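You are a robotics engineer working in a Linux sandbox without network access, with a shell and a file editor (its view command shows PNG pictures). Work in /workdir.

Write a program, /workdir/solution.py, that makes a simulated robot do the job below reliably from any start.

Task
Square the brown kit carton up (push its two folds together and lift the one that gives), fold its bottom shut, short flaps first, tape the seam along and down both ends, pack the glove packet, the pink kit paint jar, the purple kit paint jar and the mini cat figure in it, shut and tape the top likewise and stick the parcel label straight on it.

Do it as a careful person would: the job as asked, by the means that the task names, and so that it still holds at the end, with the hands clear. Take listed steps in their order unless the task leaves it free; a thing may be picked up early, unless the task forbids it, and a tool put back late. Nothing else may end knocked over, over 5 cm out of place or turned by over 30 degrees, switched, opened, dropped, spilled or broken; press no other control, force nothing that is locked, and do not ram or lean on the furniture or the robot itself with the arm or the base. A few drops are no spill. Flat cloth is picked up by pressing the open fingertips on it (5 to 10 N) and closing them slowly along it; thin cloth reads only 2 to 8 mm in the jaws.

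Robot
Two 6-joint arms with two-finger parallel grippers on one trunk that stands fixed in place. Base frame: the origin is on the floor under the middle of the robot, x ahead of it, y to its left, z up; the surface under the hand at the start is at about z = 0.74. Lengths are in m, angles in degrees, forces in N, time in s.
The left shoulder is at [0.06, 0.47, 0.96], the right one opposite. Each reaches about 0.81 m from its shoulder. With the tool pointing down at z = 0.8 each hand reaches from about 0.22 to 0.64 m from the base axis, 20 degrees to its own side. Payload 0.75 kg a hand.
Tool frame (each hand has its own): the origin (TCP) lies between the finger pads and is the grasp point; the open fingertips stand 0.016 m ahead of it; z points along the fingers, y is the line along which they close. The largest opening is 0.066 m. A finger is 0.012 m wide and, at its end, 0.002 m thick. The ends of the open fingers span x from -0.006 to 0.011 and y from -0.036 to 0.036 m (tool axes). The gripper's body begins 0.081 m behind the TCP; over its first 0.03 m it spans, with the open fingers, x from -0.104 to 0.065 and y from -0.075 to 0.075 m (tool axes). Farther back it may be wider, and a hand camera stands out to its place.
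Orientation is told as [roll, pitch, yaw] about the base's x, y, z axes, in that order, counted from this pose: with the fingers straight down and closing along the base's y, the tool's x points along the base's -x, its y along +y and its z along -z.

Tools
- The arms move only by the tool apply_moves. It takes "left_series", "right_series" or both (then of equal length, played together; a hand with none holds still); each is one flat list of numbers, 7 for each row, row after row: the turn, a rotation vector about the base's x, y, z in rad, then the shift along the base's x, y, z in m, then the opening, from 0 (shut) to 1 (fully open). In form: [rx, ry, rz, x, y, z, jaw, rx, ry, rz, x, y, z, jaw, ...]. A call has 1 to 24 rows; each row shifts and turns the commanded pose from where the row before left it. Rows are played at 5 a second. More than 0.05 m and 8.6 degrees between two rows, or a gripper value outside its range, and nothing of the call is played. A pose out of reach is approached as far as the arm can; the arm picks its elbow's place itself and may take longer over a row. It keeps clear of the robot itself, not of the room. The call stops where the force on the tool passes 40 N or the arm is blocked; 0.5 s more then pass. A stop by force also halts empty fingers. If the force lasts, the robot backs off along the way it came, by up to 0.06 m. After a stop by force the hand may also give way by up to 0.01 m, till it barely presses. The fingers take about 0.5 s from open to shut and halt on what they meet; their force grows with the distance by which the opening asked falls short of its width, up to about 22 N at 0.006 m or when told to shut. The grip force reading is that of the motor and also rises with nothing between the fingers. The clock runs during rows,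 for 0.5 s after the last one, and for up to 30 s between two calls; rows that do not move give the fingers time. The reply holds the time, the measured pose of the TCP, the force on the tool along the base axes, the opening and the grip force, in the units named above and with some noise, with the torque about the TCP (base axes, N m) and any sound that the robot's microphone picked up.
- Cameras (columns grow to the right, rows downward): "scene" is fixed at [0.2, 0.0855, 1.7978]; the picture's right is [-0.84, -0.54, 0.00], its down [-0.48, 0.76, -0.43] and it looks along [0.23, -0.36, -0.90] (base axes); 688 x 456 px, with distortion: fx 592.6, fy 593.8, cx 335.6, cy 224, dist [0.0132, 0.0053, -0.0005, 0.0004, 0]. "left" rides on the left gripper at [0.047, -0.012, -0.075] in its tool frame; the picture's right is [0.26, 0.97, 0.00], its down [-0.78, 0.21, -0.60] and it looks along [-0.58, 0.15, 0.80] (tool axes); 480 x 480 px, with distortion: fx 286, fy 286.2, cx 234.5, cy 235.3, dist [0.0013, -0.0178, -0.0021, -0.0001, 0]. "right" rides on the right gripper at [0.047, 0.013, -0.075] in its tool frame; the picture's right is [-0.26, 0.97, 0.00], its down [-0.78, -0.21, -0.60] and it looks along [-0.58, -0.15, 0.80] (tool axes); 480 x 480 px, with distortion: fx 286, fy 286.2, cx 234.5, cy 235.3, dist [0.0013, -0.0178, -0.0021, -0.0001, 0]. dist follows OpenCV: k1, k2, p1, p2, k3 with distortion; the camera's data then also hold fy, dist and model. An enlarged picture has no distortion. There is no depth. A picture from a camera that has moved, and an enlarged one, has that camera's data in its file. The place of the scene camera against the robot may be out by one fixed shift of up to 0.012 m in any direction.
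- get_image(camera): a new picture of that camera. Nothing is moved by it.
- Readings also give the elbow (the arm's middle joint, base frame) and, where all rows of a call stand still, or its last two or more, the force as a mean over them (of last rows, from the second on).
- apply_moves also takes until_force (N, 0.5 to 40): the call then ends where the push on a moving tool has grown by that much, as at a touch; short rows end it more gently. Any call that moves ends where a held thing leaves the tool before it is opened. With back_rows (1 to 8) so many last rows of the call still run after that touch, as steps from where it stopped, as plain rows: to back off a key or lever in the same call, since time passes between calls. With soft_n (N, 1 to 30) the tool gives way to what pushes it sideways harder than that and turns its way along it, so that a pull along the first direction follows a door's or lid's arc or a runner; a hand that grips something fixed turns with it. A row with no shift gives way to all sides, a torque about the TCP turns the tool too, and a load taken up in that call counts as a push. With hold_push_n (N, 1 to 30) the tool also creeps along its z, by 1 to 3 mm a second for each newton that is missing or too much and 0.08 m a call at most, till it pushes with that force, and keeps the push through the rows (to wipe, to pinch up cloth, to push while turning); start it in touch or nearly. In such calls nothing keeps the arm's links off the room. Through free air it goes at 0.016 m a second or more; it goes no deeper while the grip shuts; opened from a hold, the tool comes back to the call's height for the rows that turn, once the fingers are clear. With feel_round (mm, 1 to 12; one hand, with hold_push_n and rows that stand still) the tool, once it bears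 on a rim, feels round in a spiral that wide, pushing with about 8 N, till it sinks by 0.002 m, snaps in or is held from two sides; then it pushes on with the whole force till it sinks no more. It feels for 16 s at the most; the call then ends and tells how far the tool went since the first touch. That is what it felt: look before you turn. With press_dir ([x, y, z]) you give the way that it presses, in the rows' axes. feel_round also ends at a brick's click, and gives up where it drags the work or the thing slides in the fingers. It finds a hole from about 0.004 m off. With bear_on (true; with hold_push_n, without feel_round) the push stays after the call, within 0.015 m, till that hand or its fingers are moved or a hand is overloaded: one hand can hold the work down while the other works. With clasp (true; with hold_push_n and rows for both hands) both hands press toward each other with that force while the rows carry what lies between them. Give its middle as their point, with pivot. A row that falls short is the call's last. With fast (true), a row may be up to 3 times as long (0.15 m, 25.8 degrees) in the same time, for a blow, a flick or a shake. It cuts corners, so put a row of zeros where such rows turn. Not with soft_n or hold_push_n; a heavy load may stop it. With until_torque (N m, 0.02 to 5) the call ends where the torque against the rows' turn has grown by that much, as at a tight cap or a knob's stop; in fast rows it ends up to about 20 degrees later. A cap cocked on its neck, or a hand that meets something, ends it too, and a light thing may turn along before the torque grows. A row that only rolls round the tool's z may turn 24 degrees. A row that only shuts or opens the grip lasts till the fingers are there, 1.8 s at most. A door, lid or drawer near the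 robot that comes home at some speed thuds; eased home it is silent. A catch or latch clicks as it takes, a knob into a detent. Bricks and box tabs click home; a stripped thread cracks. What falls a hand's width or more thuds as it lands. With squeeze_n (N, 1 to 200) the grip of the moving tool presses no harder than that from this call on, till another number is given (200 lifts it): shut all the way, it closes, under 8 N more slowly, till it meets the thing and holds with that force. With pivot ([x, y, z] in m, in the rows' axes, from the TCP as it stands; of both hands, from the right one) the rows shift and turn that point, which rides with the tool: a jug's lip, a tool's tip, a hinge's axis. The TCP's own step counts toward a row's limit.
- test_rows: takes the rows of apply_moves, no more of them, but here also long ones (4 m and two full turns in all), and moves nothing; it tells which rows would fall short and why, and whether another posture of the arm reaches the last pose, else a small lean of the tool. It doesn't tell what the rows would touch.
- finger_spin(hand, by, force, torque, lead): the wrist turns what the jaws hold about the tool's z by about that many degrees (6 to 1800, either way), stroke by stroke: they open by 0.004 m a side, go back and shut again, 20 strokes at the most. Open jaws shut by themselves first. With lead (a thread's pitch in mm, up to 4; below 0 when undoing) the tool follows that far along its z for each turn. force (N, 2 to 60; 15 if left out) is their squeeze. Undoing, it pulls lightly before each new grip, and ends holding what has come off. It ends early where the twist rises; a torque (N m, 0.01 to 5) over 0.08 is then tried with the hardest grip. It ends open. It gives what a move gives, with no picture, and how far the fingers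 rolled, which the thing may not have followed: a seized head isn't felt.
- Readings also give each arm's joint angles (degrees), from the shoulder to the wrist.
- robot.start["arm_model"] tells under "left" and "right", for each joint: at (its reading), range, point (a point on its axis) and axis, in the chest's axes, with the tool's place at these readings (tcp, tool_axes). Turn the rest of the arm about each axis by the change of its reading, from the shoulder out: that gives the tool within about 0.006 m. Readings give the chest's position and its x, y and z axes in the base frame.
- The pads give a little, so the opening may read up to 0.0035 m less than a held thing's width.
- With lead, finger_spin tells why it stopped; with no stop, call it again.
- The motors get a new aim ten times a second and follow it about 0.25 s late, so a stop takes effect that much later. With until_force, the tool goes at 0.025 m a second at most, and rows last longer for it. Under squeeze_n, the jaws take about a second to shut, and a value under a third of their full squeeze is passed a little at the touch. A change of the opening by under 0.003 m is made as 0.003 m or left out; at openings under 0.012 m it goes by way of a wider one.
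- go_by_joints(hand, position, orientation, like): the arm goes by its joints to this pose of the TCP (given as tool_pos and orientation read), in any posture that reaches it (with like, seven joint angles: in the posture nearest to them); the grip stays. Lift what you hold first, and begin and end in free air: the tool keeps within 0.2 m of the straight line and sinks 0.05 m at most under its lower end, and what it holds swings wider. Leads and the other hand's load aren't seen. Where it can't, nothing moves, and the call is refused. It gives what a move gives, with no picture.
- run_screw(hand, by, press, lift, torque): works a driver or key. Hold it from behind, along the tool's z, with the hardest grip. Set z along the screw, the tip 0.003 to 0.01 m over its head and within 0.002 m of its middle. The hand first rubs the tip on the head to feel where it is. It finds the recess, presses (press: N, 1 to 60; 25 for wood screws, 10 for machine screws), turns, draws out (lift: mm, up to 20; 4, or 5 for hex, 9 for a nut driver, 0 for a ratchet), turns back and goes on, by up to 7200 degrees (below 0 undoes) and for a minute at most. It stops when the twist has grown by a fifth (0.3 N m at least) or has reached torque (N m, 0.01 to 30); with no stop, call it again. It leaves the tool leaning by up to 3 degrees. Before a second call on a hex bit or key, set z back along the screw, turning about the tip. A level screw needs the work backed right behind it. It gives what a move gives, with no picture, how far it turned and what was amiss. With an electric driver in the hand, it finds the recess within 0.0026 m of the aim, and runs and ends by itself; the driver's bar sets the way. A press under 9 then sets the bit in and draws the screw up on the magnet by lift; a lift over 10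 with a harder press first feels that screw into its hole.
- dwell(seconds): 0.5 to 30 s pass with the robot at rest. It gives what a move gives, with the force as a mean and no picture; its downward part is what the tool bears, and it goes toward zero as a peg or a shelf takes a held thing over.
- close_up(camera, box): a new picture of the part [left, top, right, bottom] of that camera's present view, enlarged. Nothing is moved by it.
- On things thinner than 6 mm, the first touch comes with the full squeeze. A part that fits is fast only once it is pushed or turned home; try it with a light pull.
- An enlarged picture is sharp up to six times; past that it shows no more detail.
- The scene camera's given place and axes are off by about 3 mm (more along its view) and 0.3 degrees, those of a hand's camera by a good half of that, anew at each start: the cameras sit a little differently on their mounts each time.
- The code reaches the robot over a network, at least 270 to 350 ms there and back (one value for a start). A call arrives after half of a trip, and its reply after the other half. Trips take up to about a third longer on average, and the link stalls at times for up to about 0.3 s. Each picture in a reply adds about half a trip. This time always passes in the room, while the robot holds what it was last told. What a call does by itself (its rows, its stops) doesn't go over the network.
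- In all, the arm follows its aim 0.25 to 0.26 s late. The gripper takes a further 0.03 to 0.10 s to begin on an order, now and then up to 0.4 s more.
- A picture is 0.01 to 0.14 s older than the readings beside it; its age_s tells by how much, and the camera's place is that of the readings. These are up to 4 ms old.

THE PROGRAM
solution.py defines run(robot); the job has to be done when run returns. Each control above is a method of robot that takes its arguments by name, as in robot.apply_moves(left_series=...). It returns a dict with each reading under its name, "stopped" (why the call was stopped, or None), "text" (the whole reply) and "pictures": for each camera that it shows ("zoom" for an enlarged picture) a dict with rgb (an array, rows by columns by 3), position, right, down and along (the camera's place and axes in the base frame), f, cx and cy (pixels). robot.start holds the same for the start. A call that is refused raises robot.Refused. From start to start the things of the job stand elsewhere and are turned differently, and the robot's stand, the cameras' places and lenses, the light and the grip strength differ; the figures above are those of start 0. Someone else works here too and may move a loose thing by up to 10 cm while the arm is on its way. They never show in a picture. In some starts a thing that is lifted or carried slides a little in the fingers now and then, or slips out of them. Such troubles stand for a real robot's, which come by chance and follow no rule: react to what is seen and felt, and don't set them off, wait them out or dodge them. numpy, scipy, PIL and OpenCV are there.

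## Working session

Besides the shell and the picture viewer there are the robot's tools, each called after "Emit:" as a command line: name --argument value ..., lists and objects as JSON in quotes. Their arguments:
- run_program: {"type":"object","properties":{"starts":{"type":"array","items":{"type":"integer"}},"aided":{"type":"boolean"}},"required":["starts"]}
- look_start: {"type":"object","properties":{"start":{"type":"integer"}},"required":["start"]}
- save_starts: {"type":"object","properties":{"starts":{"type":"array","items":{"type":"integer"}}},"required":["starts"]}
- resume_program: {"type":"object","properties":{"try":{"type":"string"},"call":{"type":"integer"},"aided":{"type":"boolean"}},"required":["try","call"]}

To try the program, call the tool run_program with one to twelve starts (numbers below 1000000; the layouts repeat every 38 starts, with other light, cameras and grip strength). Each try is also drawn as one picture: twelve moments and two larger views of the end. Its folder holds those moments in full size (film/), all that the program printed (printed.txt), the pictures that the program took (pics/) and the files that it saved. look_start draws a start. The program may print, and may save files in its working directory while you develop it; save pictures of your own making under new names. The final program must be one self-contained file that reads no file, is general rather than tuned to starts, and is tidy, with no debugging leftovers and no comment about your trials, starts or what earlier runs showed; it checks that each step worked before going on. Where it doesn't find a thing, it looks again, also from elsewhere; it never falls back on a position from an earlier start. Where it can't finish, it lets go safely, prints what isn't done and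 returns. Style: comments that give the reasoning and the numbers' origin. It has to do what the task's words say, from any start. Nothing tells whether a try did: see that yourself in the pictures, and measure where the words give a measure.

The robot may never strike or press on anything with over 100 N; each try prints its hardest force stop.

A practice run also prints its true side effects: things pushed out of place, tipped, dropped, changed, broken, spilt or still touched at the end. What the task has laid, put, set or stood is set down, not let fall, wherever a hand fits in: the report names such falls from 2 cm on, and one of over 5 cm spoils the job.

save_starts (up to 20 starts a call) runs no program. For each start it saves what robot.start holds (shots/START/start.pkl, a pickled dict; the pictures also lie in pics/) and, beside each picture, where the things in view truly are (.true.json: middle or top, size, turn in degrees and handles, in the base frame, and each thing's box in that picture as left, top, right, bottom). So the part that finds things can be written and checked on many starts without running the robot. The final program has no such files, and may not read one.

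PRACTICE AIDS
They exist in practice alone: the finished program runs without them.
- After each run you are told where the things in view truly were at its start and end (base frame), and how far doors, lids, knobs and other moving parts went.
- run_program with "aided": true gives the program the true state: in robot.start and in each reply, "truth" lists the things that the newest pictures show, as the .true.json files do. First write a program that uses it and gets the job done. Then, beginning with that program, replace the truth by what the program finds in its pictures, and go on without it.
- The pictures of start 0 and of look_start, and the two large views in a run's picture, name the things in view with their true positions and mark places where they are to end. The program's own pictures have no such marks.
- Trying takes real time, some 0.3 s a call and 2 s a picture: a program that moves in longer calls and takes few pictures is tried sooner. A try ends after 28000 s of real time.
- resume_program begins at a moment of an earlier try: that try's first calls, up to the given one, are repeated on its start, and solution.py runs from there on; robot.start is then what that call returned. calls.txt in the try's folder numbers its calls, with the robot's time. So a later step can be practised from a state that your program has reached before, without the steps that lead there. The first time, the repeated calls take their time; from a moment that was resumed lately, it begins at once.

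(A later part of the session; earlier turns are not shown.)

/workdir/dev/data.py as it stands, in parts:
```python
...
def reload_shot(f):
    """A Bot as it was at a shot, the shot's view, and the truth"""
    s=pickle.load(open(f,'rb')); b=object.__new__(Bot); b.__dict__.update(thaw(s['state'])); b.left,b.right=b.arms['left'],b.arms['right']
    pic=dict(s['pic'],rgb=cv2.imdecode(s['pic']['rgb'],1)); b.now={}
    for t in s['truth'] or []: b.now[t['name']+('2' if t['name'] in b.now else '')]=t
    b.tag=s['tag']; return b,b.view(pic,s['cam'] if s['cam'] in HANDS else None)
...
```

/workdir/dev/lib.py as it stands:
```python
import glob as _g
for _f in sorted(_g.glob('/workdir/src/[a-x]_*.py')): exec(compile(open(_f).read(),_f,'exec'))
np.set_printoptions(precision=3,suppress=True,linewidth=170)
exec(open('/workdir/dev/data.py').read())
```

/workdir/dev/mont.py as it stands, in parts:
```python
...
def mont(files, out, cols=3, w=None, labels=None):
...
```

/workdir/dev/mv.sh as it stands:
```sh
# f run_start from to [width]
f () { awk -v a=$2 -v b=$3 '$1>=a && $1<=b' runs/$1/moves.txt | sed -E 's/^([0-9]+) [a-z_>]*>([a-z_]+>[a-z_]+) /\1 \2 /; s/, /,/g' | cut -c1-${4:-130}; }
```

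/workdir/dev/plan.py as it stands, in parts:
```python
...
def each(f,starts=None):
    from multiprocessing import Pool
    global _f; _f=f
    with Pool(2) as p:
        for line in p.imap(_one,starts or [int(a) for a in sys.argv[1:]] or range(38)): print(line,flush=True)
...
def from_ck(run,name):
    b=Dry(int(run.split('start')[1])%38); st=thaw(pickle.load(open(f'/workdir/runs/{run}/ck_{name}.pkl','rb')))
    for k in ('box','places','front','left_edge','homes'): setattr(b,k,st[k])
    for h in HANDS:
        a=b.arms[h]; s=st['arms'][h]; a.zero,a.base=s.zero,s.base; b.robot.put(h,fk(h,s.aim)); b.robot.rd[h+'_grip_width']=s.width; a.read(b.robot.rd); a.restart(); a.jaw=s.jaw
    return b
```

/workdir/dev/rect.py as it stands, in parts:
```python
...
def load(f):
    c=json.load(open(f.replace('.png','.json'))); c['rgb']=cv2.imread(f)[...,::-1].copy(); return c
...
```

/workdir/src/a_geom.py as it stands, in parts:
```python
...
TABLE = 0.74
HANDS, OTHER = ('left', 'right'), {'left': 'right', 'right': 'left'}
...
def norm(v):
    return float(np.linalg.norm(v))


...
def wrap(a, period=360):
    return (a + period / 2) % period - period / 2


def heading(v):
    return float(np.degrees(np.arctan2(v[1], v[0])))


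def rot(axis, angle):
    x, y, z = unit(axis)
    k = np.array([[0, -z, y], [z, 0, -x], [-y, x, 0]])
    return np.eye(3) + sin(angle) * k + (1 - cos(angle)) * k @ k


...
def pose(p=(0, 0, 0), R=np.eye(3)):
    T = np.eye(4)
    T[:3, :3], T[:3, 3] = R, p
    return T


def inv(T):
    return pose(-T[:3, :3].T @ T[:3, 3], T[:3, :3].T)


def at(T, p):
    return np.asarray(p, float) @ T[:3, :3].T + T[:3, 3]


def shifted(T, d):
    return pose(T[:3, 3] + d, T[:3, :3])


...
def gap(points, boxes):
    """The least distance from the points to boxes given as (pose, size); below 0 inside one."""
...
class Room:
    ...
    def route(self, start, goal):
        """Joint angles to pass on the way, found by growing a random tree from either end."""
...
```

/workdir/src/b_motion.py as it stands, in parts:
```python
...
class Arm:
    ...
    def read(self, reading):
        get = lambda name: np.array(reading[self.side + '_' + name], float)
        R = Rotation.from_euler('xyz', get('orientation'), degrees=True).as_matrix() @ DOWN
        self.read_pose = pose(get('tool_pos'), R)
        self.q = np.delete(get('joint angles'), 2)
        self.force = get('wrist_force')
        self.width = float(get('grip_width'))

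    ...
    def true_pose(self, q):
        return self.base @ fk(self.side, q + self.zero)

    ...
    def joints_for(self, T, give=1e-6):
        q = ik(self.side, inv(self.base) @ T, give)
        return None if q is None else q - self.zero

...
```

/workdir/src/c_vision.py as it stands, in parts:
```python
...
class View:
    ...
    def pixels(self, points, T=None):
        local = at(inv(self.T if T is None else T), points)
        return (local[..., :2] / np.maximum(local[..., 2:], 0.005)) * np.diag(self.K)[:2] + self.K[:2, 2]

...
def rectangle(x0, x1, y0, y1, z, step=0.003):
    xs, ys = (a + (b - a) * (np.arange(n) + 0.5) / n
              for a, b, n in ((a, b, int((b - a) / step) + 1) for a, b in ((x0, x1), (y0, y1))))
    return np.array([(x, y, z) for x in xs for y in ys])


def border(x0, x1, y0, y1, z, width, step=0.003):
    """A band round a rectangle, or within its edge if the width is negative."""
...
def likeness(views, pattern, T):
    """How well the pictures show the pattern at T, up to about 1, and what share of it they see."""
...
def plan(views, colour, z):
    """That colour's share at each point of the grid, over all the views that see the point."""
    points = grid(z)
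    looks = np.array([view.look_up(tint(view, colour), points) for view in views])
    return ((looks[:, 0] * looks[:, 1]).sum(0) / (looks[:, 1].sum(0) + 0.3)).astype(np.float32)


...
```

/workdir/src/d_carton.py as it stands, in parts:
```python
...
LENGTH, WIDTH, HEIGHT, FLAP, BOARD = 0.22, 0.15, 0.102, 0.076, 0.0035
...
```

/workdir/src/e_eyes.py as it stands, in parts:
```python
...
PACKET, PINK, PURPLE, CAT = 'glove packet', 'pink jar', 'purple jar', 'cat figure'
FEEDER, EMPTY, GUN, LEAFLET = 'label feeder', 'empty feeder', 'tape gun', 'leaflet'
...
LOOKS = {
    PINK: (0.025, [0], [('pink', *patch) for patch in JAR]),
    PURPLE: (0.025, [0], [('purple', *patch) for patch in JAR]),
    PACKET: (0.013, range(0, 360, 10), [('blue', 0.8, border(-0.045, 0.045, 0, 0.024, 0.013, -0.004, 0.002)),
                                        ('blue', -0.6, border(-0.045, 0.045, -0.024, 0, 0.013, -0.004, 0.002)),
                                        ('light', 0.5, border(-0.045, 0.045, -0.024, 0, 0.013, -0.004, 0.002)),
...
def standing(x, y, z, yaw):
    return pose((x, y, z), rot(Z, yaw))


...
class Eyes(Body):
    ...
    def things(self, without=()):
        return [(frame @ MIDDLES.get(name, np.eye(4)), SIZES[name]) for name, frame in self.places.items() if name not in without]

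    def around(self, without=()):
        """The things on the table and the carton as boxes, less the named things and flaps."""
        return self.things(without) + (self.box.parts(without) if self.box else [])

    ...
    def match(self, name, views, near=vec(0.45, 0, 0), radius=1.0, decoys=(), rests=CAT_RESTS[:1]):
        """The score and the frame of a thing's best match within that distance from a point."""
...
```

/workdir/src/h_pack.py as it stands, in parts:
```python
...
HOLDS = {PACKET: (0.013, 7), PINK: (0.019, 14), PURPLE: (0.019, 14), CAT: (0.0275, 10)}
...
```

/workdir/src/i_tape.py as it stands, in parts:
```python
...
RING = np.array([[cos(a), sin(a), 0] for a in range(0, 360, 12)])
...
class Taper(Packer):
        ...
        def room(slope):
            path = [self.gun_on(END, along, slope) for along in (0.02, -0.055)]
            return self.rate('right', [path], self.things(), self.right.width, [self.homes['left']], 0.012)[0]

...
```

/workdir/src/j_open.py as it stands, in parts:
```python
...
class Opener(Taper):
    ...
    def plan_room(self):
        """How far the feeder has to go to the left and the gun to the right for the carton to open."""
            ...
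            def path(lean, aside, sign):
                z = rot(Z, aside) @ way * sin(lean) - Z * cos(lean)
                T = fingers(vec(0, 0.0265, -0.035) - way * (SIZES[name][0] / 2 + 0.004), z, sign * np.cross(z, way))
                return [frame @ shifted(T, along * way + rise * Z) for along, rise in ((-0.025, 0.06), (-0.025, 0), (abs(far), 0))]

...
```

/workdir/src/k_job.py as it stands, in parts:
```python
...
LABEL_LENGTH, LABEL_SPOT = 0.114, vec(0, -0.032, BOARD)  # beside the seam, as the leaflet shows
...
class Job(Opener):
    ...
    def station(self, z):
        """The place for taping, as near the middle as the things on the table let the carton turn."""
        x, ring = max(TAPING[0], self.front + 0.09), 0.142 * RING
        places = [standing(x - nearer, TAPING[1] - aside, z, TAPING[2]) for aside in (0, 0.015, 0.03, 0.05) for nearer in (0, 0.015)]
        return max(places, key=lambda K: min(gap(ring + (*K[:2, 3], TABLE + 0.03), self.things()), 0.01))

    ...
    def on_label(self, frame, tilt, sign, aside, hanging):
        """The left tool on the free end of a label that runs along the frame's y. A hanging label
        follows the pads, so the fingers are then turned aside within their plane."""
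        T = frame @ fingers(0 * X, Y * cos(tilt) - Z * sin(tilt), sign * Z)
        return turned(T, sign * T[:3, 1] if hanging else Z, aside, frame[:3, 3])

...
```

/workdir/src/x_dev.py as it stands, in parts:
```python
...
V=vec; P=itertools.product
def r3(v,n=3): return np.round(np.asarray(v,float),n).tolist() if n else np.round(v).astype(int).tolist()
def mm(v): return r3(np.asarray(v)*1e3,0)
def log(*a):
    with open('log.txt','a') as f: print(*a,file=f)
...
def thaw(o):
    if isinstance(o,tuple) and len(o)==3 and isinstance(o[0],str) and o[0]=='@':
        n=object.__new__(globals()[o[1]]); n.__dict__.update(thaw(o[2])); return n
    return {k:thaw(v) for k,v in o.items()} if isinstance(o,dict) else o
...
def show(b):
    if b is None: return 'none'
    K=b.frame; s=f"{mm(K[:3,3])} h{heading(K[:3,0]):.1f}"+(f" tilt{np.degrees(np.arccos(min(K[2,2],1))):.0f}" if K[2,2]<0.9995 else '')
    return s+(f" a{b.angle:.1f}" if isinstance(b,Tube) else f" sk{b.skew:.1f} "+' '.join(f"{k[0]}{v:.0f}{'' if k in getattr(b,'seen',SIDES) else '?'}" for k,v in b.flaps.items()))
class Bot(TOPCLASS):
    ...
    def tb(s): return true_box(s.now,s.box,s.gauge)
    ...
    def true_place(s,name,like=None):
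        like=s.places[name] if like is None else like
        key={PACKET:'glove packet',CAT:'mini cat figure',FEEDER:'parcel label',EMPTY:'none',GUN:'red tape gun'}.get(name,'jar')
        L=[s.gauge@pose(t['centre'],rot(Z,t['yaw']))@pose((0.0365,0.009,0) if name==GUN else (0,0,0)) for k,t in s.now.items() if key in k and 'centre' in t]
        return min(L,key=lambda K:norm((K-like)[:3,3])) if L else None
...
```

View /workdir/runs/117_start30/film.png

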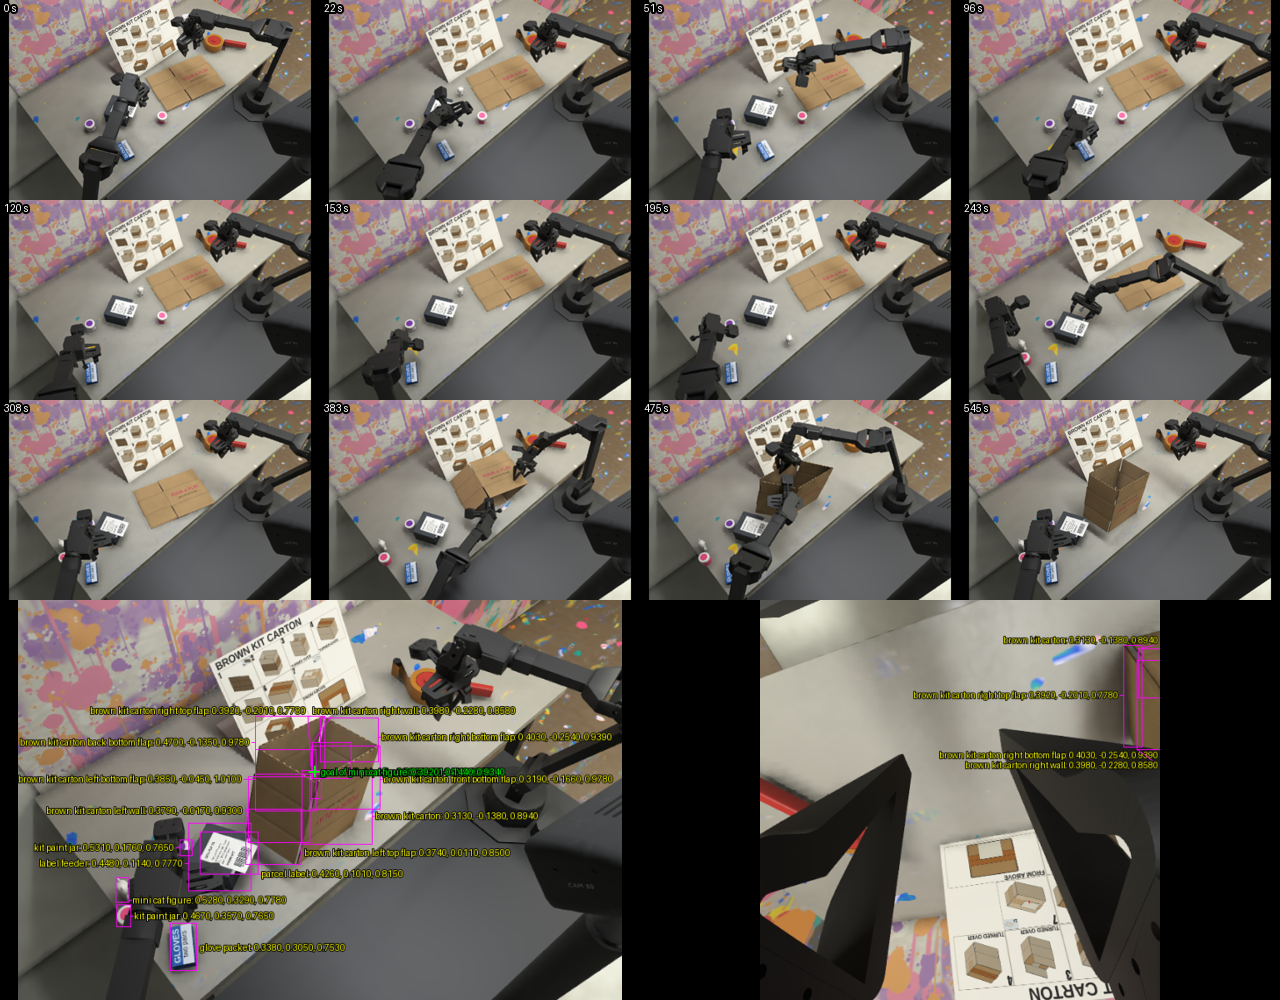

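```bash
cd /workdir; cat > /tmp/f.py <<'E'
exec(open('/workdir/dev/plan.py').read())
OUT=border(-LENGTH/2,LENGTH/2,-WIDTH/2,WIDTH/2,0,0.004,0.008)
def f(b):
    r=b.plan_room(); P_={FEEDER:b.places[FEEDER]@pose(-r[0]*X)}; b.places=P_
    g=lambda x,y,h:mm(gap(at(standing(x,y,TABLE+0.03,h),OUT),b.things()))
    a=g(max(0.335,b.front+0.065),-0.07,92),g(max(0.315,b.front+0.055),-0.035,90),mm(gap(0.142*RING+(*b.station(0.8)[:2,3],TABLE+0.03),b.things()))
    return f"{r} front {b.front:.3f} {a}" if min(a)<25 else ''
each(f)
E
OMP_NUM_THREADS=1 python3 /tmp/f.py | grep front | sed 's/\[0 calls.*//'; for s in 23 4 6 0 2; do echo == $s; grep -E "take_label|stick_label" runs/117_start$s/moves.txt | cut -c1-120; done | head -90
```

```text
3  (0.1, 0) front 0.224 (36, 45, 21) 
27  (0, 0) front 0.224 (75, 94, 20) 
29  (0, 0) front 0.224 (16, -16, 36) 
30  (0.1, 0) front 0.228 (-21, -25, 14) 
31  (0, 0) front 0.228 (20, -11, 38) 
33  (0, 0) front 0.228 (75, 94, 20) 
== 23
1000 take_label L[0, -1, 0]w25.0 R[-2, 0, 0]w49.9 [366, -113, 844] h117.2 sk-2.6 n95? f92 l90 r90
1001 take_label>descend L[0, -1, 4]w25.0 R[-3, 0, -1]w49.9 [366, -113, 844] h117.2 sk-2.6 n95? f92 l90 r90
1004 take_label L[0, -1, -3]w0.0 R[-3, 1, 0]w49.9 [366, -113, 844] h117.2 sk-2.6 n95? f92 l90 r90
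1005 take_label L[-1, -2, -4]w0.0 R[-3, 1, 0]w49.9 [366, -113, 844] h117.2 sk-2.6 n95? f92 l90 r90
1010 stick_label L[1, 1, 2]w0.3 R[-3, 0, 0]w49.9 [366, -114, 844] h117.3 sk-2.6 n95? f92 l90 r90
1013 stick_label L[2, 1, 2]w0.3 R[0, 1, 4]w0.0 [367, -114, 844] h116.8 sk-2.6 n95? f92 l90 r90
1015 stick_label L[1, 2, -2]w12.2 R[1, 1, 4]w0.0 [367, -113, 844] h117.0 sk-2.6 n95? f92 l90 r90
1016 stick_label L[-1, 0, -1]w12.2 R[1, 2, 5]w0.0 [367, -113, 844] h117.0 sk-2.6 n95? f92 l90 r90
1018 stick_label L[-2, 2, 0]w12.2 R[0, -1, -2]w0.0 [367, -113, 844] h117.0 sk-2.6 n95? f92 l90 r90
== 4
1056 take_label L[-1, -2, -1]w25.4 R[0, -2, 4]w49.9 [355, -118, 844] h116.8 sk-2.6 n90 f91 l90 r90
1058 take_label>descend L[0, 0, 1]w25.4 R[-1, -2, 4]w49.9 [355, -118, 844] h116.8 sk-2.6 n90 f91 l90 r90
1060 take_label L[1, 1, 2]w0.0 R[0, -2, 5]w49.9 [355, -118, 844] h116.8 sk-2.6 n90 f91 l90 r90
1061 take_label L[0, 0, 1]w0.0 R[0, -2, 5]w49.9 [355, -118, 844] h116.8 sk-2.6 n90 f91 l90 r90
1066 stick_label L[2, -1, 2]w0.0 R[-1, -1, 5]w49.9 [355, -119, 844] h116.6 sk-2.6 n90 f91 l90 r90
1071 stick_label L[3, -2, 1]w0.0 R[2, -1, 5]w0.0 [356, -120, 844] h116.6 sk-2.6 n90 f91 l90 r90
1073 stick_label L[3, 0, -3]w12.1 R[2, 0, 5]w0.0 [356, -119, 844] h116.8 sk-2.6 n90 f91 l90 r90
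1074 stick_label L[1, -2, -2]w12.1 R[2, 0, 5]w0.0 [356, -119, 844] h116.9 sk-2.6 n90 f91 l90 r90
1076 stick_label L[1, 1, -1]w12.1 R[2, 0, -1]w0.0 [356, -119, 844] h116.8 sk-2.6 n90 f91 l90 r90
== 6
1058 take_label L[0, 2, 2]w25.6 R[1, 1, -1]w50.0 [363, -119, 844] h117.0 sk-2.1 n90 f90 l90 r90
1060 take_label>descend L[-1, -3, 1]w25.6 R[2, 0, 0]w50.0 [363, -119, 844] h117.0 sk-2.1 n90 f90 l90 r90
1063 take_label L[3, 3, -2]w0.4 R[2, 0, 1]w50.0 [363, -119, 844] h117.0 sk-2.1 n90 f90 l90 r90
1064 take_label L[2, 0, -3]w0.4 R[2, 0, 1]w50.0 [363, -119, 844] h117.0 sk-2.1 n90 f90 l90 r90
1069 stick_label L[-1, -1, 2]w0.4 R[1, 1, 2]w50.0 [376, -128, 844] h122.3 sk-2.1 n95? f90 l90 r90
1073 stick_label L[0, -2, 2]w0.4 R[0, 1, 5]w0.0 [377, -129, 844] h122.2 sk-2.1 n95? f90 l90 r90
1075 stick_label L[2, 1, -4]w12.2 R[1, 1, 5]w0.0 [377, -129, 844] h122.4 sk-2.1 n95? f90 l90 r90
1076 stick_label L[3, -1, -3]w12.2 R[1, 2, 5]w0.0 [377, -129, 844] h122.4 sk-2.1 n95? f90 l90 r90
1078 stick_label L[2, 1, -2]w12.2 R[0, 0, -3]w0.0 [377, -129, 844] h122.4 sk-2.1 n95? f90 l90 r90
== 0
1169 take_label L[2, -3, 1]w25.4 R[-1, -2, 3]w49.9 [349, -117, 844] h120.1 sk-2.1 n90 f95 l90 r90
1173 take_label>descend L[1, 3, 2]w25.4 R[-2, -2, 4]w49.9 [349, -117, 844] h120.1 sk-2.1 n90 f95 l90 r90
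1177 take_label L[2, 3, -4]w0.4 R[-2, -1, 5]w49.9 [349, -117, 844] h120.1 sk-2.1 n90 f95 l90 r90
1178 take_label L[1, 2, -5]w0.4 R[-2, -1, 5]w49.9 [349, -117, 844] h120.1 sk-2.1 n90 f95 l90 r90
1183 stick_label L[-1, -1, 0]w0.4 R[-2, -2, 5]w49.9 [350, -118, 844] h120.1 sk-2.1 n94? f95 l90 r90
1189 stick_label L[1, -2, 0]w0.4 R[0, 2, 6]w0.0 [351, -119, 844] h120.1 sk-2.1 n94? f95 l90 r90
1191 stick_label L[1, 1, -5]w12.1 R[-1, 3, 5]w0.0 [351, -117, 844] h120.2 sk-2.1 n94? f95 l90 r90
1192 stick_label L[3, 0, -4]w12.1 R[0, 3, 5]w0.0 [351, -117, 844] h120.2 sk-2.1 n94? f95 l90 r90
1194 stick_label L[2, 2, -3]w12.1 R[-1, 0, 1]w0.0 [351, -117, 844] h120.2 sk-2.1 n94? f95 l90 r90
== 2
932 take_label L[-1, 1, 0]w24.8 R[1, 0, 5]w49.7 [367, -117, 844] h126.1 sk-2.6 n94? f94 l90 r90
933 take_label>descend L[0, 0, 2]w24.8 R[1, 0, 5]w49.7 [367, -117, 844] h126.1 sk-2.6 n94? f94 l90 r90
936 take_label L[-1, 0, -6]w0.0 R[0, 0, 5]w49.7 [367, -117, 844] h126.1 sk-2.6 n94? f94 l90 r90
937 take_label L[-1, -1, -5]w0.0 R[0, 0, 5]w49.7 [367, -117, 844] h126.1 sk-2.6 n94? f94 l90 r90
940 stick_label L[0, 0, 2]w0.0 R[0, 0, 5]w49.7 [367, -117, 844] h125.8 sk-2.6 n94? f94 l90 r90
943 stick_label L[0, -1, 2]w0.0 R[-1, 1, 4]w0.0 [367, -118, 844] h126.0 sk-2.5 n94? f94 l90 r90
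945 stick_label L[-1, 0, -2]w12.2 R[0, 1, 4]w0.0 [368, -117, 844] h125.8 sk-2.5 n94? f94 l90 r90
946 stick_label L[0, 0, -3]w12.2 R[-1, 1, 5]w0.0 [368, -117, 844] h125.8 sk-2.5 n94? f94 l90 r90
948 stick_label L[-1, 1, -1]w12.2 R[0, -1, 1]w0.0 [368, -117, 844] h125.8 sk-2.5 n94? f94 l90 r90
```

```bash
cd /workdir; cat > /tmp/f.py <<'E'
exec(open('/workdir/dev/lib.py').read())
for d in sorted(glob.glob('runs/11[367]_start*')):
    if not os.path.exists(d+'/ck_take_label.pkl'): continue
    s=thaw(pickle.load(open(d+'/ck_take_label.pkl','rb'))); t=s['now'].get('parcel label'); K=s['box'].frame
    L=[l for l in open(d+'/log.txt') if 'LABEL' in l]
    c=mm(at(inv(K)@s['gauge'],V(*t['centre']))) if t else None
    print(d[5:],s['label_hold'],c,t and (round(wrap(t['yaw']+heading(s['gauge'][:3,0])-heading(K[:3,0])+90,180)),t['tilt']),L[0].split('LABEL')[1].strip() if L else '', 'q',r3(s['arms']['left'].q,0))
E
python3 /tmp/f.py; sed -n 1,200p runs/117_start6/calls.txt >/dev/null; grep -E "^ *106[4-9]|^ *107[0-3]" runs/117_start6/calls.txt | cut -c1-160
```

```text
113_start1 (1, 0) [-6, -31, 76] (0, 35) ([1, -34, 2], -1, 0) q [59, 27, 100, 170, 15, 98]
113_start16 (1, 20) [-6, -35, 78] (1, 34) ([-1, -34, 1], 1, 0) q [71, 32, 92, -100, 38, 28]
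113_start28 (1, 0) [-10, -34, 74] (0, 35) ([-3, -36, 1], 0, 0) q [58, 28, 99, 161, 19, 102]
113_start5 (1, 0) [-12, -35, 74] (2, 35) ([-4, -34, 2], 1, 0) q [57, 28, 99, 158, 18, 106]
116_start10 (-1, 0) [-8, -35, 77] (1, 34) ([2, -40, 3], 1, 0) q [57, 29, 97, 157, 15, -69]
116_start19 (1, -20) [-8, -30, 74] (-2, 35) ([-1, -30, 2], -3, 0) q [53, 31, 95, 110, 29, 152]
116_start22 (1, 0) [-6, -34, 76] (0, 34) ([3, -33, 3], 0, 0) q [60, 29, 97, 170, 17, 96]
116_start26 (1, 0) [-11, -26, 75] (-1, 34) ([-4, -32, 2], 0, 0) q [63, 27, 100, -151, 18, 71]
116_start27 (-1, 0) [-8, -32, 70] (0, 35) ([-1, -28, 2], 0, 0) q [64, 27, 102, -144, 20, -120]
116_start33 (-1, 0) [-11, -33, 74] (0, 34) ([-3, -32, 3], 1, 0) q [63, 27, 100, -158, 19, -111]
117_start0 (1, -20) [-11, -30, 79] (-1, 34) ([1, -27, 2], -1, 0) q [51, 29, 97, 123, 29, 147]
117_start17 (-1, -20) [-13, -32, 75] (-1, 35) ([-1, -28, 1], -1, 0) q [51, 33, 91, 110, 33, -28]
117_start2 (1, 0) [-7, -34, 76] (0, 34) ([2, -35, 2], 1, 0) q [63, 28, 99, -152, 16, 68]
117_start23 (-1, 0) [-10, -18, 76] (-8, 35) ([0, -19, 1], -6, 0) q [59, 29, 98, 163, 19, -78]
117_start25 (1, -20) [-6, -32, 75] (-1, 34) ([-3, -31, 2], -2, 0) q [51, 30, 96, 115, 31, 148]
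117_start3 (-1, -40) [-9, -31, 77] (0, 35) ([-3, -32, 2], 0, 0) q [46, 37, 85, 97, 52, -20]
117_start36 (1, -20) [-11, -28, 74] (0, 35) ([-2, -27, 3], 0, 0) q [53, 29, 97, 114, 32, 147]
117_start4 (1, 0) [-9, -24, 76] (-4, 35) ([-2, -24, 1], -4, 0) q [60, 28, 99, 168, 18, 97]
117_start6 (1, 0) [-9, -25, 76] (-3, 34)  q [57, 28, 98, 169, 18, 101]
117_start7 (1, 0) [-6, -32, 74] (0, 35) ([0, -34, 2], 1, 0) q [59, 28, 98, 170, 18, 100]
117_start8 (-1, -20) [-7, -34, 77] (0, 35) ([-1, -33, 1], 0, 0) q [49, 32, 94, 109, 35, -29]
1064 1884.6 s apply_moves
1065 1890.4 s apply_moves
1066 1895.3 s apply_moves
1067 1895.6 s close_up
1068 1897.4 s apply_moves
1069 1901.2 s apply_moves
1070 1902.8 s apply_moves
1071 1906.0 s apply_moves
1072 1907.1 s apply_moves
1073 1909.0 s apply_moves
```

```bash
cd /workdir; grep -h "check labe" runs/117_start{23,4,6,0,36}/log.txt; cat > /tmp/f.py <<'E'
exec(open('/workdir/dev/lib.py').read())
ims=[]
for n in (23,4,6,0):
    d=f'runs/117_start{n}'
    for f in sorted(glob.glob(d+'/shot_*.pkl'))[-5:]:
        s=pickle.load(open(f,'rb'))
        if 'take_label' not in s['tag']: continue
        b,v=reload_shot(f); t=b.now.get('parcel label'); P_=b.places[FEEDER]
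        print(n,f[-8:-4],s['tag'],t and (mm(at(b.gauge,V(*t['centre']))),round(t['yaw']+heading(b.gauge[:3,0])),t['tilt']),'est',mm(P_[:3,3]),round(heading(P_[:3,0]),1),show(b.tb()) if b.tb() else '')
        if 'check' in s['tag']:
            sc,F=b.match(FEEDER,[v],P_[:3,3],0.11); print('   match',f'{sc:.2f}',mm(F[:3,3]),round(heading(F[:3,0]),1),likeness([v],LOOKS[FEEDER][2],F)[1])
        ims.append(v.rgb)
mont(ims,4,320)
E
python3 /tmp/f.py
```

```text
23 0999 take_label>check_place ([602, 59, 815], -88, 0) est [602, 59, 815] -88.1 [366, -113, 844] h117.2 sk-2.6 n95? f92 l90 r90
   match 0.91 [600, 60, 815] -88.1 0.89570975
23 1008 take_label ([385, -114, 921], -160, 35) est [600, 60, 815] -88.1 [366, -113, 844] h117.2 sk-2.6 n95? f92 l90 r90
4 1055 take_label>check_place ([476, 242, 815], -89, 0) est [478, 240, 815] -88.5 [355, -118, 844] h116.8 sk-2.6 n90 f91 l90 r90
   match 0.96 [476, 241, 815] -88.5 0.89480853
4 1064 take_label ([380, -116, 921], -157, 35) est [476, 241, 815] -88.5 [355, -118, 844] h116.8 sk-2.6 n90 f91 l90 r90
6 1057 take_label>check_place ([603, 173, 815], -111, 0) est [603, 174, 815] -111.0 [363, -119, 844] h117.0 sk-2.1 n90 f90 l90 r90
   match 0.95 [603, 174, 815] -111.0 0.9123505
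6 1067 take_label ([389, -116, 921], -156, 34) est [603, 174, 815] -111.0 [376, -129, 844] h122.4 sk-2.1 n95? f90 l90 r90
0 1168 take_label>check_place ([596, 55, 815], -101, 0) est [595, 53, 815] -101.3 [349, -117, 844] h120.1 sk-2.1 n90 f95 l90 r90
   match 0.94 [595, 54, 815] -101.4 0.8860526
0 1181 take_label ([381, -112, 924], -150, 34) est [595, 54, 815] -101.4 [349, -117, 844] h120.2 sk-2.1 n94? f95 l90 r90
```

View /workdir/v/a.png

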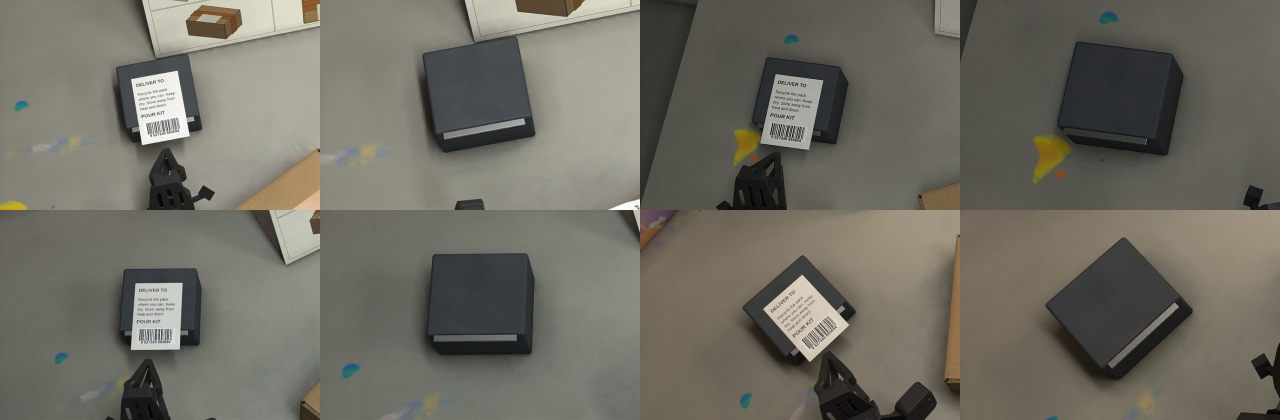

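```bash
cd /workdir; . dev/mv.sh; f 117_start23 604 645 | cut -c1-130; for x in "25 228 243" "8 294 306" "17 768 782"; do set -- $x; echo == $1; f 117_start$1 $2 $3 | cut -c1-130; done; cat src/f_sight.py | sed -n 1,127p
```

```text
605 let_go>back_off L[1,1,0]w40.3 R[2,1,0]w40.3 [328,-34,844] h90.9 sk-2.5 n-1 f1 l-59 r-58
611 carry>pick L[-1,0,0]w65.9 R[-2,1,0]w40.3 [328,-34,844] h90.9 sk-2.5 n-1 f1 l-60? r-58
612 pick>descend L[5,0,17]w65.6 R[-3,1,0]w40.3 [328,-34,844] h90.9 sk-2.5 n-1 f1 l-60? r-58
614 release>shift L[3,0,11]w65.9 R[-3,1,0]w40.3 [328,-34,844] h90.9 sk-2.5 n-1 f1 l-60? r-58
616 release>shift L[0,-3,-2]w65.9 R[-3,1,0]w40.3 [328,-34,844] h91.0 sk-2.5 n-1 f1 l-59 r-58
619 carry>pick L[-2,-3,-2]w65.9 R[-3,1,0]w40.3 [328,-34,844] h90.9 sk-2.5 n-1 f1 l-60? r-58
623 pick>descend L[4,-1,17]w65.9 R[-4,1,0]w40.3 [328,-34,844] h90.9 sk-2.5 n-1 f1 l-60? r-58
625 release>shift L[4,-1,11]w65.9 R[-4,1,0]w40.3 [328,-34,844] h90.9 sk-2.5 n-1 f1 l-60? r-58
627 release>shift L[-2,-2,-3]w65.9 R[-4,1,0]w40.3 [328,-34,844] h91.0 sk-2.5 n-1 f1 l-59 r-58
630 carry>pick L[0,-1,1]w65.9 R[-4,1,0]w40.3 [328,-34,844] h90.9 sk-2.5 n-1 f1 l-59 r-58
631 pick>descend L[-1,0,1]w65.9 R[-4,1,0]w40.3 [328,-34,844] h90.9 sk-2.5 n-1 f1 l-60? r-58
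633 pick>shift L[-2,-2,-2]w47.0 R[-4,0,0]w40.3 [328,-34,844] h90.9 sk-2.5 n-1 f1 l-59 r-58
636 carry>descend L[3,0,0]w47.0 R[-4,0,0]w40.3 [328,-34,844] h91.0 sk-2.5 n-2? f1 l-59 r-58
639 pack>carry L[1,1,0]w47.0 R[-4,0,0]w40.3 [325,-35,844] h90.0 sk-2.5 n-2? f1 l-59 r-59?
641 release>shift L[0,4,-6]w58.2 R[-4,0,1]w40.3 [325,-35,844] h90.0 sk-2.5 n-2? f1 l-59 r-59?
643 release>shift L[0,0,-4]w65.9 R[-4,0,1]w40.3 [324,-34,844] h90.1 sk-2.5 n-1 f1 l-59 r-58
== 25
232 fold_long>pinch L[2,0,-1]w40.5 R[-3,-1,-1]w40.5 [369,-115,917] h124.6 sk2.4 n89 f92 l-1 r-0
238 bend>trace L[1,0,0]w2.4 R[1,-1,-2]w0.0 [370,-115,917] h124.5 sk2.4 n89 f92 l-1 r-0
239 bend>trace L[5,2,0]w2.4 R[-1,-1,-3]w0.0 [374,-112,919] h124.7 sk2.6 n89 f92 l0 r4
240 bend>trace L[11,5,0]w2.4 R[-1,-1,-2]w0.0 [378,-110,918] h124.6 sk2.6 n89 f92 l2 r13
241 bend>trace L[17,9,0]w2.4 R[-2,-1,0]w0.0 [379,-109,917] h124.8 sk2.6 n89 f92 l2 r26
242 bend>trace L[19,11,0]w2.4 R[-3,-1,-1]w0.0 [376,-111,917] h125.1 sk2.6 n89 f92 l2 r45
== 8
299 bend>trace L[0,0,-1]w2.6 R[-1,-1,-1]w0.0 [366,-109,918] h125.4 sk2.4 n94 f95 l1 r-1
300 bend>trace L[3,2,-2]w2.6 R[-1,-1,-1]w0.0 [369,-107,919] h125.4 sk2.6 n94 f95 l2 r1
301 bend>trace L[7,6,-2]w2.6 R[-3,-1,0]w0.0 [372,-104,918] h125.8 sk2.6 n94 f95 l3 r10
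302 bend>trace L[12,10,-2]w2.6 R[-4,-1,1]w0.0 [374,-102,917] h125.3 sk2.6 n94 f95 l3 r22
303 bend>trace L[16,12,-3]w2.6 R[-3,-1,2]w0.0 [373,-104,917] h125.0 sk2.6 n94 f95 l3 r40
304 bend>trace L[17,13,-3]w2.6 R[-4,-1,3]w0.0 [371,-106,917] h125.7 sk2.6 n94 f94 l3 r59
305 bend>trace L[18,13,-3]w2.6 R[-3,0,4]w0.0 [369,-107,917] h125.6 sk2.6 n94 f94 l3 r76
== 17
769 fold_long>pinch L[2,1,-4]w40.3 R[-1,1,-2]w0.0 [364,-112,844] h126.0 sk-2.4 n91 f90 l-60 r-59?
774 bend>trace L[0,0,0]w2.2 R[1,0,-2]w0.0 [364,-112,844] h126.1 sk-2.4 n91 f90 l-58 r-58
775 bend>trace L[0,0,0]w2.2 R[1,0,0]w0.0 [364,-112,844] h126.1 sk-2.4 n91 f90 l-58 r-46
776 bend>trace L[1,1,0]w2.2 R[-1,-1,0]w0.0 [365,-111,844] h126.2 sk-2.4 n91 f90 l-58 r-36
777 bend>trace L[4,3,0]w2.2 R[-1,-1,-4]w0.0 [368,-110,847] h126.4 tilt2 sk-2.4 n91 f90 l-55 r-26
778 bend>trace L[7,4,0]w2.2 R[-1,-1,-3]w0.0 [370,-110,855] h126.7 tilt9 sk-2.4 n91 f90 l-48 r-26
779 bend>trace L[11,7,-3]w2.2 R[-3,0,-4]w0.0 [373,-108,862] h127.1 tilt16 sk-2.4 n91 f90 l-41 r-26
780 bend>trace L[15,11,-10]w2.2 R[-4,0,-3]w0.0 [377,-105,867] h127.5 tilt25 sk-2.4 n91 f90 l-32 r-39
781 bend>trace L[24,21,-19]w2.6 R[-4,2,8]w0.0 [385,-97,867] h127.7 tilt29 sk-2.5 n91 f90 l-26 r-40
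# ---------------------------------------------------------------- seeing the carton
# The carton's model is fitted to the scene camera's picture: coarsely by the brown area that
# it covers, and finely by the steps in colour along those of its edges that are in sight.

CORNERS = np.array(list(product((-0.5, 0.5), repeat=3)))
# Points along the twelve edges of a box, in shares of its size.
RIMS = np.array([[np.roll((share, *ends), axis) for share in np.linspace(-0.5, 0.5, 13)]
                 for axis in range(3) for ends in product((-0.5, 0.5), repeat=2)])


def varied(box, p):
    """The carton slid by p[:3], and with p[3:] added to its angles."""
    if isinstance(box, Tube):  # the upper wall, which shows best, stays where it is
        angle = float(np.clip(box.angle + p[3], 2, 135))
        return Tube(slid(box.frame, p) @ pose(X * WIDTH * (cos(box.angle) - cos(angle))), angle)
    other = Box(slid(box.frame, p), box.skew + p[3])
    for name, more in zip(SIDES, p[4:]):
        # An upright short flap may be seen edge on, and must not be fitted to other edges.
        limits = (-90, 90) if name in LONG else (-12, 12) if abs(box.flaps[name]) < 15 else (-90, 110)
        other.flaps[name] = float(np.clip(box.flaps[name] + more, *limits))
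    return other


class Sight:
    """A picture made ready for that. plain marks where nothing but the carton can be brown."""

    def __init__(self, view, plain):
        self.view = view
        brown = tint(view, 'brown')
        # Glare on the tape, the print and what is packed leave holes in the brown; deep shade tells nothing.
        whole = ndimage.binary_fill_holes(ndimage.binary_closing(brown * plain > 0.4, iterations=4))
        cover = (brown - 0.5) * view.free
        cover *= np.where(cover > 0, 0.25 + 0.75 * plain, (1 - 0.8 * whole) * np.clip((view.light + 1.4) / 0.7, 0, 1))
        self.cover = cv2.resize(cover, None, fx=0.25, fy=0.25, interpolation=cv2.INTER_AREA)
        self.whole = self.cover[self.cover > 0.2].sum() + 100
        slopes = np.gradient(cv2.GaussianBlur(view.colours * vec(1, 1.5, 1.5), (0, 0), 0.7), axis=(0, 1))
        step = np.square(slopes).sum((0, -1)) * np.exp(np.minimum(view.light, 0))  # the dark is grainier
        self.steps = np.float32((step / (step + 0.04 ** 2) - 0.25) * cv2.erode(view.free, np.ones((7, 7))))

    def area(self, parts):
        mask = np.zeros(self.cover.shape, np.uint8)
        for T, size in parts:
            hull = cv2.convexHull(np.round(4 * self.view.pixels(at(T, CORNERS * size)) - 6).astype(np.int32))
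            cv2.fillConvexPoly(mask, hull, 1, shift=4)
        return (self.cover * mask).sum() / self.whole

    def lines(self, parts):
        """The pieces of the boards' edges that no board hides, as pairs of pixels."""
        points = np.vstack([at(T, RIMS[np.repeat(size, 4) > 0.01] * size) for T, size in parts])
        seen = np.ones(points.shape[:2], bool)
        for T, size in parts:
            start, way = (points - T[:3, 3]) @ T[:3, :3], (self.view.T[:3, 3] - points) @ T[:3, :3] + 1e-9
            half = (np.asarray(size) / 2 - 0.0003) * np.sign(way)
            seen &= np.maximum(((-half - start) / way).max(-1), 0) > ((half - start) / way).min(-1)
        change = np.diff(np.pad(seen, ((0, 0), (1, 1))).astype(int))
        pixels = self.view.pixels(points)
        return np.stack([pixels[change[:, :-1] > 0], pixels[change[:, 1:] < 0]], 1)

    def edges(self, parts):
        # The lines are drawn, so that edges that fall together count only once.
        mask = cv2.polylines(np.zeros(self.steps.shape, np.uint8), list(np.round(16 * self.lines(parts)).astype(np.int32)), False, 255, 2, cv2.LINE_AA, 4)
        return cv2.multiply(self.steps, mask, dtype=cv2.CV_32F).sum() / 255 / self.view.scale / 3

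    def score(self, box):
        parts = box.parts()
        return 2 * self.area(parts) + self.edges(parts)

    def believes(self, box):
        """True fits show at least 0.6 for the edges, or 1 when the carton stands."""
        return self.area(box.parts()) > 0.2 and self.edges(box.parts()) > (0.45 if isinstance(box, Tube) else 0.7)

    def fit(self, guesses, swings):
        """The best carton near any of these guesses; swings gives the angles to try for some flaps.
        A short flap that is folded hardly shows against the inside, and is left as it is."""
        free = [1] * 4 + [name in swings or abs(angle) < 15 or name in LONG and angle < 85 for name, angle in getattr(guesses[0], 'flaps', {}).items()]
        steps, spread = vec(0.003, 0.003, 1.5, 2, 4, 4, 4, 4)[:len(free)][np.flatnonzero(free)], np.eye(len(free))[np.flatnonzero(free)]
        best = lambda boxes: max(boxes, key=self.score)
        slide = lambda box, p: varied(box, np.r_[p, np.zeros(len(free) - 3)])
        guesses = guesses + [slide(box, climb(lambda p: self.area(slide(box, p).parts()), (0.024, 0.024, 8), 4)) for box in guesses]
        guesses = [best(slide(box, (x, y, 0)) for x, y in product(np.arange(-0.018, 0.019, 0.006), repeat=2)) for box in guesses]
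        box = best([slide(box, climb(lambda p: self.score(slide(box, p)), (0.004, 0.004, 3), 2)) for box in guesses])
        for scale in (1, 0.4):
            if isinstance(box, Tube):
                box = best(varied(box, (0, 0, 0, more)) for more in range(-30, 31, 2))
            elif max(box.flaps[name] for name in LONG) < 30:  # a short flap that was missed still stands
                for name in SHORT.values():
                    missed = varied(box, [0] * 4 + [(other == name) * -box.flaps[name] for other in SIDES])
                    box = missed if self.score(missed) > self.score(box) + 0.15 else box
            for name, angles in swings.items():
                box = best(varied(box, [0] * 4 + [(other == name) * (angle - box.flaps[name]) for other in SIDES]) for angle in angles)
            box = varied(box, climb(lambda p: self.score(varied(box, p @ spread)), steps * scale, 3) @ spread)
        return box


class Watcher(Eyes):
    def sight(self, view):
        plain = copy(view)
        x, y, _ = view.on_level(np.dstack(np.meshgrid(*map(np.arange, view.free.shape[::-1]))), TABLE).transpose(2, 0, 1)
        plain.free = np.float32((x > self.front + 0.008) & (y < self.left_edge))
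        for T, size in self.things():
            plain.hide(at(T, CORNERS * size), 3)
        return Sight(view, plain.free)

    def find_box(self, **swings):
        """Finds the carton near its supposed place; it looks wider if that fails, and again if it
        has moved far. swings gives the angles at which the flaps that were just folded may stand."""
        self.go_home(*HANDS)
        wider, tube = 0, isinstance(self.box, Tube)
        for _ in range(5):
            middle = at(self.box.frame, (0.15, 0, 0.03) if tube else 0 * X)
            view = self.look_down(middle, (0.27 if tube else 0.22) + 0.1 * wider)
            sight, guesses = self.sight(view), [self.box]
            if tube:
                yaws = heading(self.box.frame[:3, 0]) + np.arange(-75, 76, 5)
                flat = search([view], FLAT, TABLE, yaws, np.linalg.norm(grid(TABLE) - self.box.frame[:3, 3], axis=-1) < 0.35)
                guesses = [Tube(self.box.frame, angle) for angle in (88, 45, 2)] + [Tube(flat)]
            if wider:
                guesses += [varied(guesses[0], (0, 0, turn, 0, 0, 0, 0, 0)) for turn in (-50, -25, 25, 50)]
            box = sight.fit(guesses, swings)
            if not sight.believes(box):
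                wider += 1
                continue
            old, self.box, self.overview = self.box, box, view
            if not wider and norm((box.frame - old.frame)[:3, 3]) < 0.06:
                return
            wider = 0
        raise Trouble('the carton is not to be seen as it should stand')
```

```bash
cd /workdir; cat > /tmp/f.py <<'E'
exec(open('/workdir/dev/lib.py').read())
ims=[]
d='runs/117_start23'
for f in sorted(glob.glob(d+'/shot_*.pkl')):
    s=pickle.load(open(f,'rb')); n=int(f[-8:-4])
    if not ('check_place' in s['tag'] and (n<100 or 600<n<635)): continue
    b,v=reload_shot(f)
    if PACKET not in b.places or norm((b.places[PACKET]-b.left.tcp)[:2,3])>0.03: continue
    P_=b.places[PACKET]; K=b.true_place(PACKET); sc,F=b.match(PACKET,[v],P_[:3,3],0.02)
    print(n,'est',mm(P_[:3,3]),round(heading(P_[:3,0])),'true',mm(K[:3,3]),round(heading(K[:3,0])),f'match {sc:.2f}',mm(F[:3,3]),round(heading(F[:3,0])),[round(likeness([v],LOOKS[PACKET][2],K@pose(R=rot(Z,a)))[0],2) for a in (0,180)])
    im=v.rgb.copy()
    for T,c in ((K,(0,255,0)),(F,(255,0,0))): cv2.polylines(im,[v.pixels(at(T,np.array([(-.045,-.024,.013),(.045,-.024,.013),(.045,.024,.013),(-.045,.024,.013)]))).astype(np.int32)],True,c,1)
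    ims.append(im)
mont(ims,4,320)
E
python3 /tmp/f.py
```

```text
79 est [449, 49, 753] -91 true [450, 50, 753] -91 match 0.74 [449, 48, 753] -91 [np.float32(0.69), np.float32(-0.5)]
610 est [556, 402, 753] 0 true [557, 405, 753] 0 match 1.01 [560, 401, 753] 0 [np.float32(0.02), np.float32(0.09)]
618 est [560, 401, 753] 0 true [514, 370, 753] 0 match 0.34 [561, 390, 753] 178 [np.float32(0.21), np.float32(-0.04)]
629 est [561, 390, 753] -2 true [516, 370, 753] 0 match 0.53 [563, 366, 753] 1 [np.float32(0.02), np.float32(0.14)]
```

View /workdir/v/a.png

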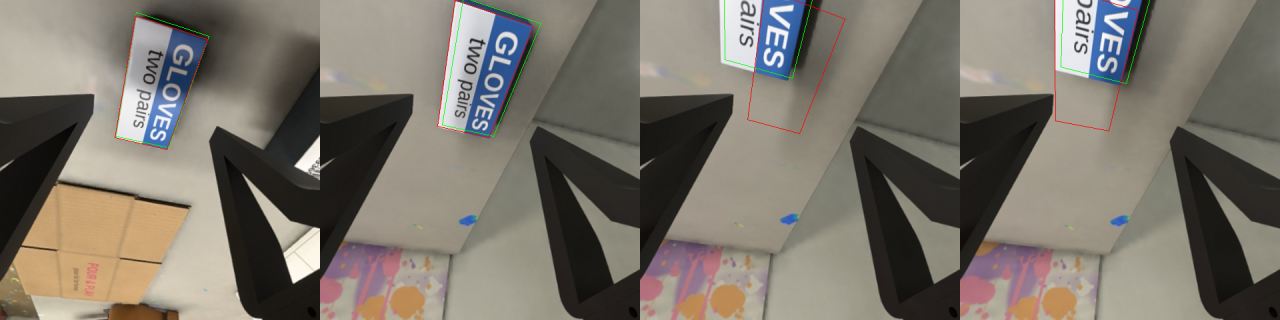

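```bash
cd /workdir; cat > /tmp/f.py <<'E'
exec(open('/workdir/dev/lib.py').read())
from multiprocessing import Pool
def job(d):
    out=[]
    for f in sorted(glob.glob(d+'/shot_*.pkl')):
        s=pickle.load(open(f,'rb'))
        if 'check_place' not in s['tag'] or s['cam'] not in HANDS or 'look_' in s['tag']: continue
        b,v=reload_shot(f); T=b.arms[s['cam']].tcp
        name=GUN if 'take_gun' in s['tag'] else min((n for n in HOLDS if n in b.places),key=lambda n:norm((b.places[n]-T)[:2,3]))
        if name==CAT: continue
        P_=b.places[name]; K=b.true_place(name); r=[b.match(name,[v],P_[:3,3],rad) for rad in (0.02,0.11)]
        out.append((name,d[5:],int(f[-8:-4]),[round(float(x[0]),2) for x in r],[None if K is None else mm(norm((x[1]-K)[:2,3])) for x in r],mm(norm((r[0][1]-r[1][1])[:2,3]))))
    return out
R=sum(Pool(2).map(job,sorted(glob.glob('runs/11[67]_*'))),[])
for n in (PACKET,PINK,PURPLE,GUN):
    L=[r for r in R if r[0]==n]; print(n,len(L),'scores',np.percentile([r[3][1] for r in L],[0,5,20,50]).round(2))
    for r in L:
        if r[5]>2 or r[3][1]<0.5 or (r[4][1] or 0)>9: print('  ',r[1:])
E
OMP_NUM_THREADS=1 python3 /tmp/f.py
```

```text
glove packet 45 scores [0.53 0.58 0.71 0.9 ]
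   ('116_start17', 904, [0.1, 0.85], [49, 3], 50)
   ('116_start3', 78, [0.08, 1.03], [78, 3], 81)
   ('116_start36', 545, [0.69, 0.54], [3, 22], 24)
   ('117_start23', 618, [0.34, 0.99], [51, 5], 51)
   ('117_start23', 629, [0.53, 0.53], [47, 47], 0)
pink jar 39 scores [0.77 0.92 0.96 0.96]
   ('117_start25', 617, [0.0, 0.96], [78, 1], 79)
purple jar 45 scores [0.83 0.94 0.96 0.96]
   ('116_start10', 619, [0.0, 0.94], [39, 3], 39)
   ('117_start0', 68, [0.0, 0.83], [112, 1], 111)
tape gun 99 scores [0.33 0.9  0.97 0.99]
   ('116_start19', 1009, [0.49, 0.91], [34, 3], 35)
   ('116_start30', 570, [0.33, 0.33], [8, 8], 0)
   ('116_start30', 583, [0.35, 0.35], [14, 16], 2)
   ('116_start30', 595, [0.34, 0.34], [11, 11], 0)
```

```bash
cd /workdir; grep -h "label seen" runs/117_*/log.txt | tr '\n' ';'; cat > /tmp/f.py <<'E'
exec(open('/workdir/dev/plan.py').read())
HANG=pose((-0.008,-0.033,0.075),rot(Y,-35)@rot(Z,90))
for n in (23,4,6,7,2,0):
    run=f'117_start{n}'; b=from_ck(run,'take_label'); st=thaw(pickle.load(open(f'runs/{run}/ck_take_label.pkl','rb'))); b.label_hold=st['label_hold']
    F_=b.places[EMPTY]; goal=b.left.aim; pts=at(inv(b.left.goal)@b.box.frame@HANG,rectangle(-0.038,0.038,-0.057,0.057,0,0.012)); out=[]
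    for tilt in (20,30):
        T=b.on_label(F_@pose((0,0.016-LABEL_LENGTH/2,0)),tilt,*b.label_hold,False); q=b.left.joints_for(shifted(T,0.06*(Z-F_[:3,1])+0.08*Z),0.01)
        if q is None: continue
        way=[q]+b.room('left',b.around()).route(q,goal); tr=np.vstack([np.linspace(a,c,30) for a,c in zip(way,way[1:])])
        out.append((r3(q,0),len(way),mm(min(gap(at(b.left.true_pose(x),pts),b.around()) for x in tr))))
    print(n,r3(goal,0),out)
E
python3 /tmp/f.py
```

```text
1198 label seen 0.68 [2, -27, 3];1086 label seen 0.88 [-2, -27, 3];951 label seen 0.88 [3, -36, 3];1021 label seen 0.60 [2, -19, 3];1003 label seen 0.87 [-1, -30, 3];1085 label seen 0.77 [0, -32, 3];1002 label seen 0.66 [-3, -27, 3];1080 label seen 0.74 [-1, -23, 3];1064 label seen 0.70 [0, -36, 3];1013 label seen 0.76 [0, -31, 3];23 [58, 29, 98, 162, 19, -78] [([61, 35, 84, -87, 59, -158], 3, -2), ([59, 34, 79, -72, 56, -172], 3, -2)]
4 [60, 28, 99, 169, 18, 97] [([65, 2, 137, -96, 61, 45], 3, 0), ([62, -2, 134, -83, 52, 29], 3, 13)]
6 [57, 28, 98, 169, 18, 101] [([34, 10, 126, -145, 30, 66], 3, -2), ([34, 8, 120, -115, 16, 35], 2, -2)]
7 [59, 29, 97, 169, 18, 101] [([59, 39, 76, -80, 61, 19], 3, -2), ([57, 37, 72, -65, 59, 5], 3, -2)]
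2 [63, 28, 100, -153, 16, 69] [([36, 16, 117, -135, 26, 58], 2, 42), ([35, 14, 112, -102, 15, 25], 2, 42)]
0 [51, 29, 98, 123, 29, 147] [([47, 20, 110, -134, 23, 59], 3, 26), ([46, 18, 104, -92, 12, 17], 3, 41)]
```

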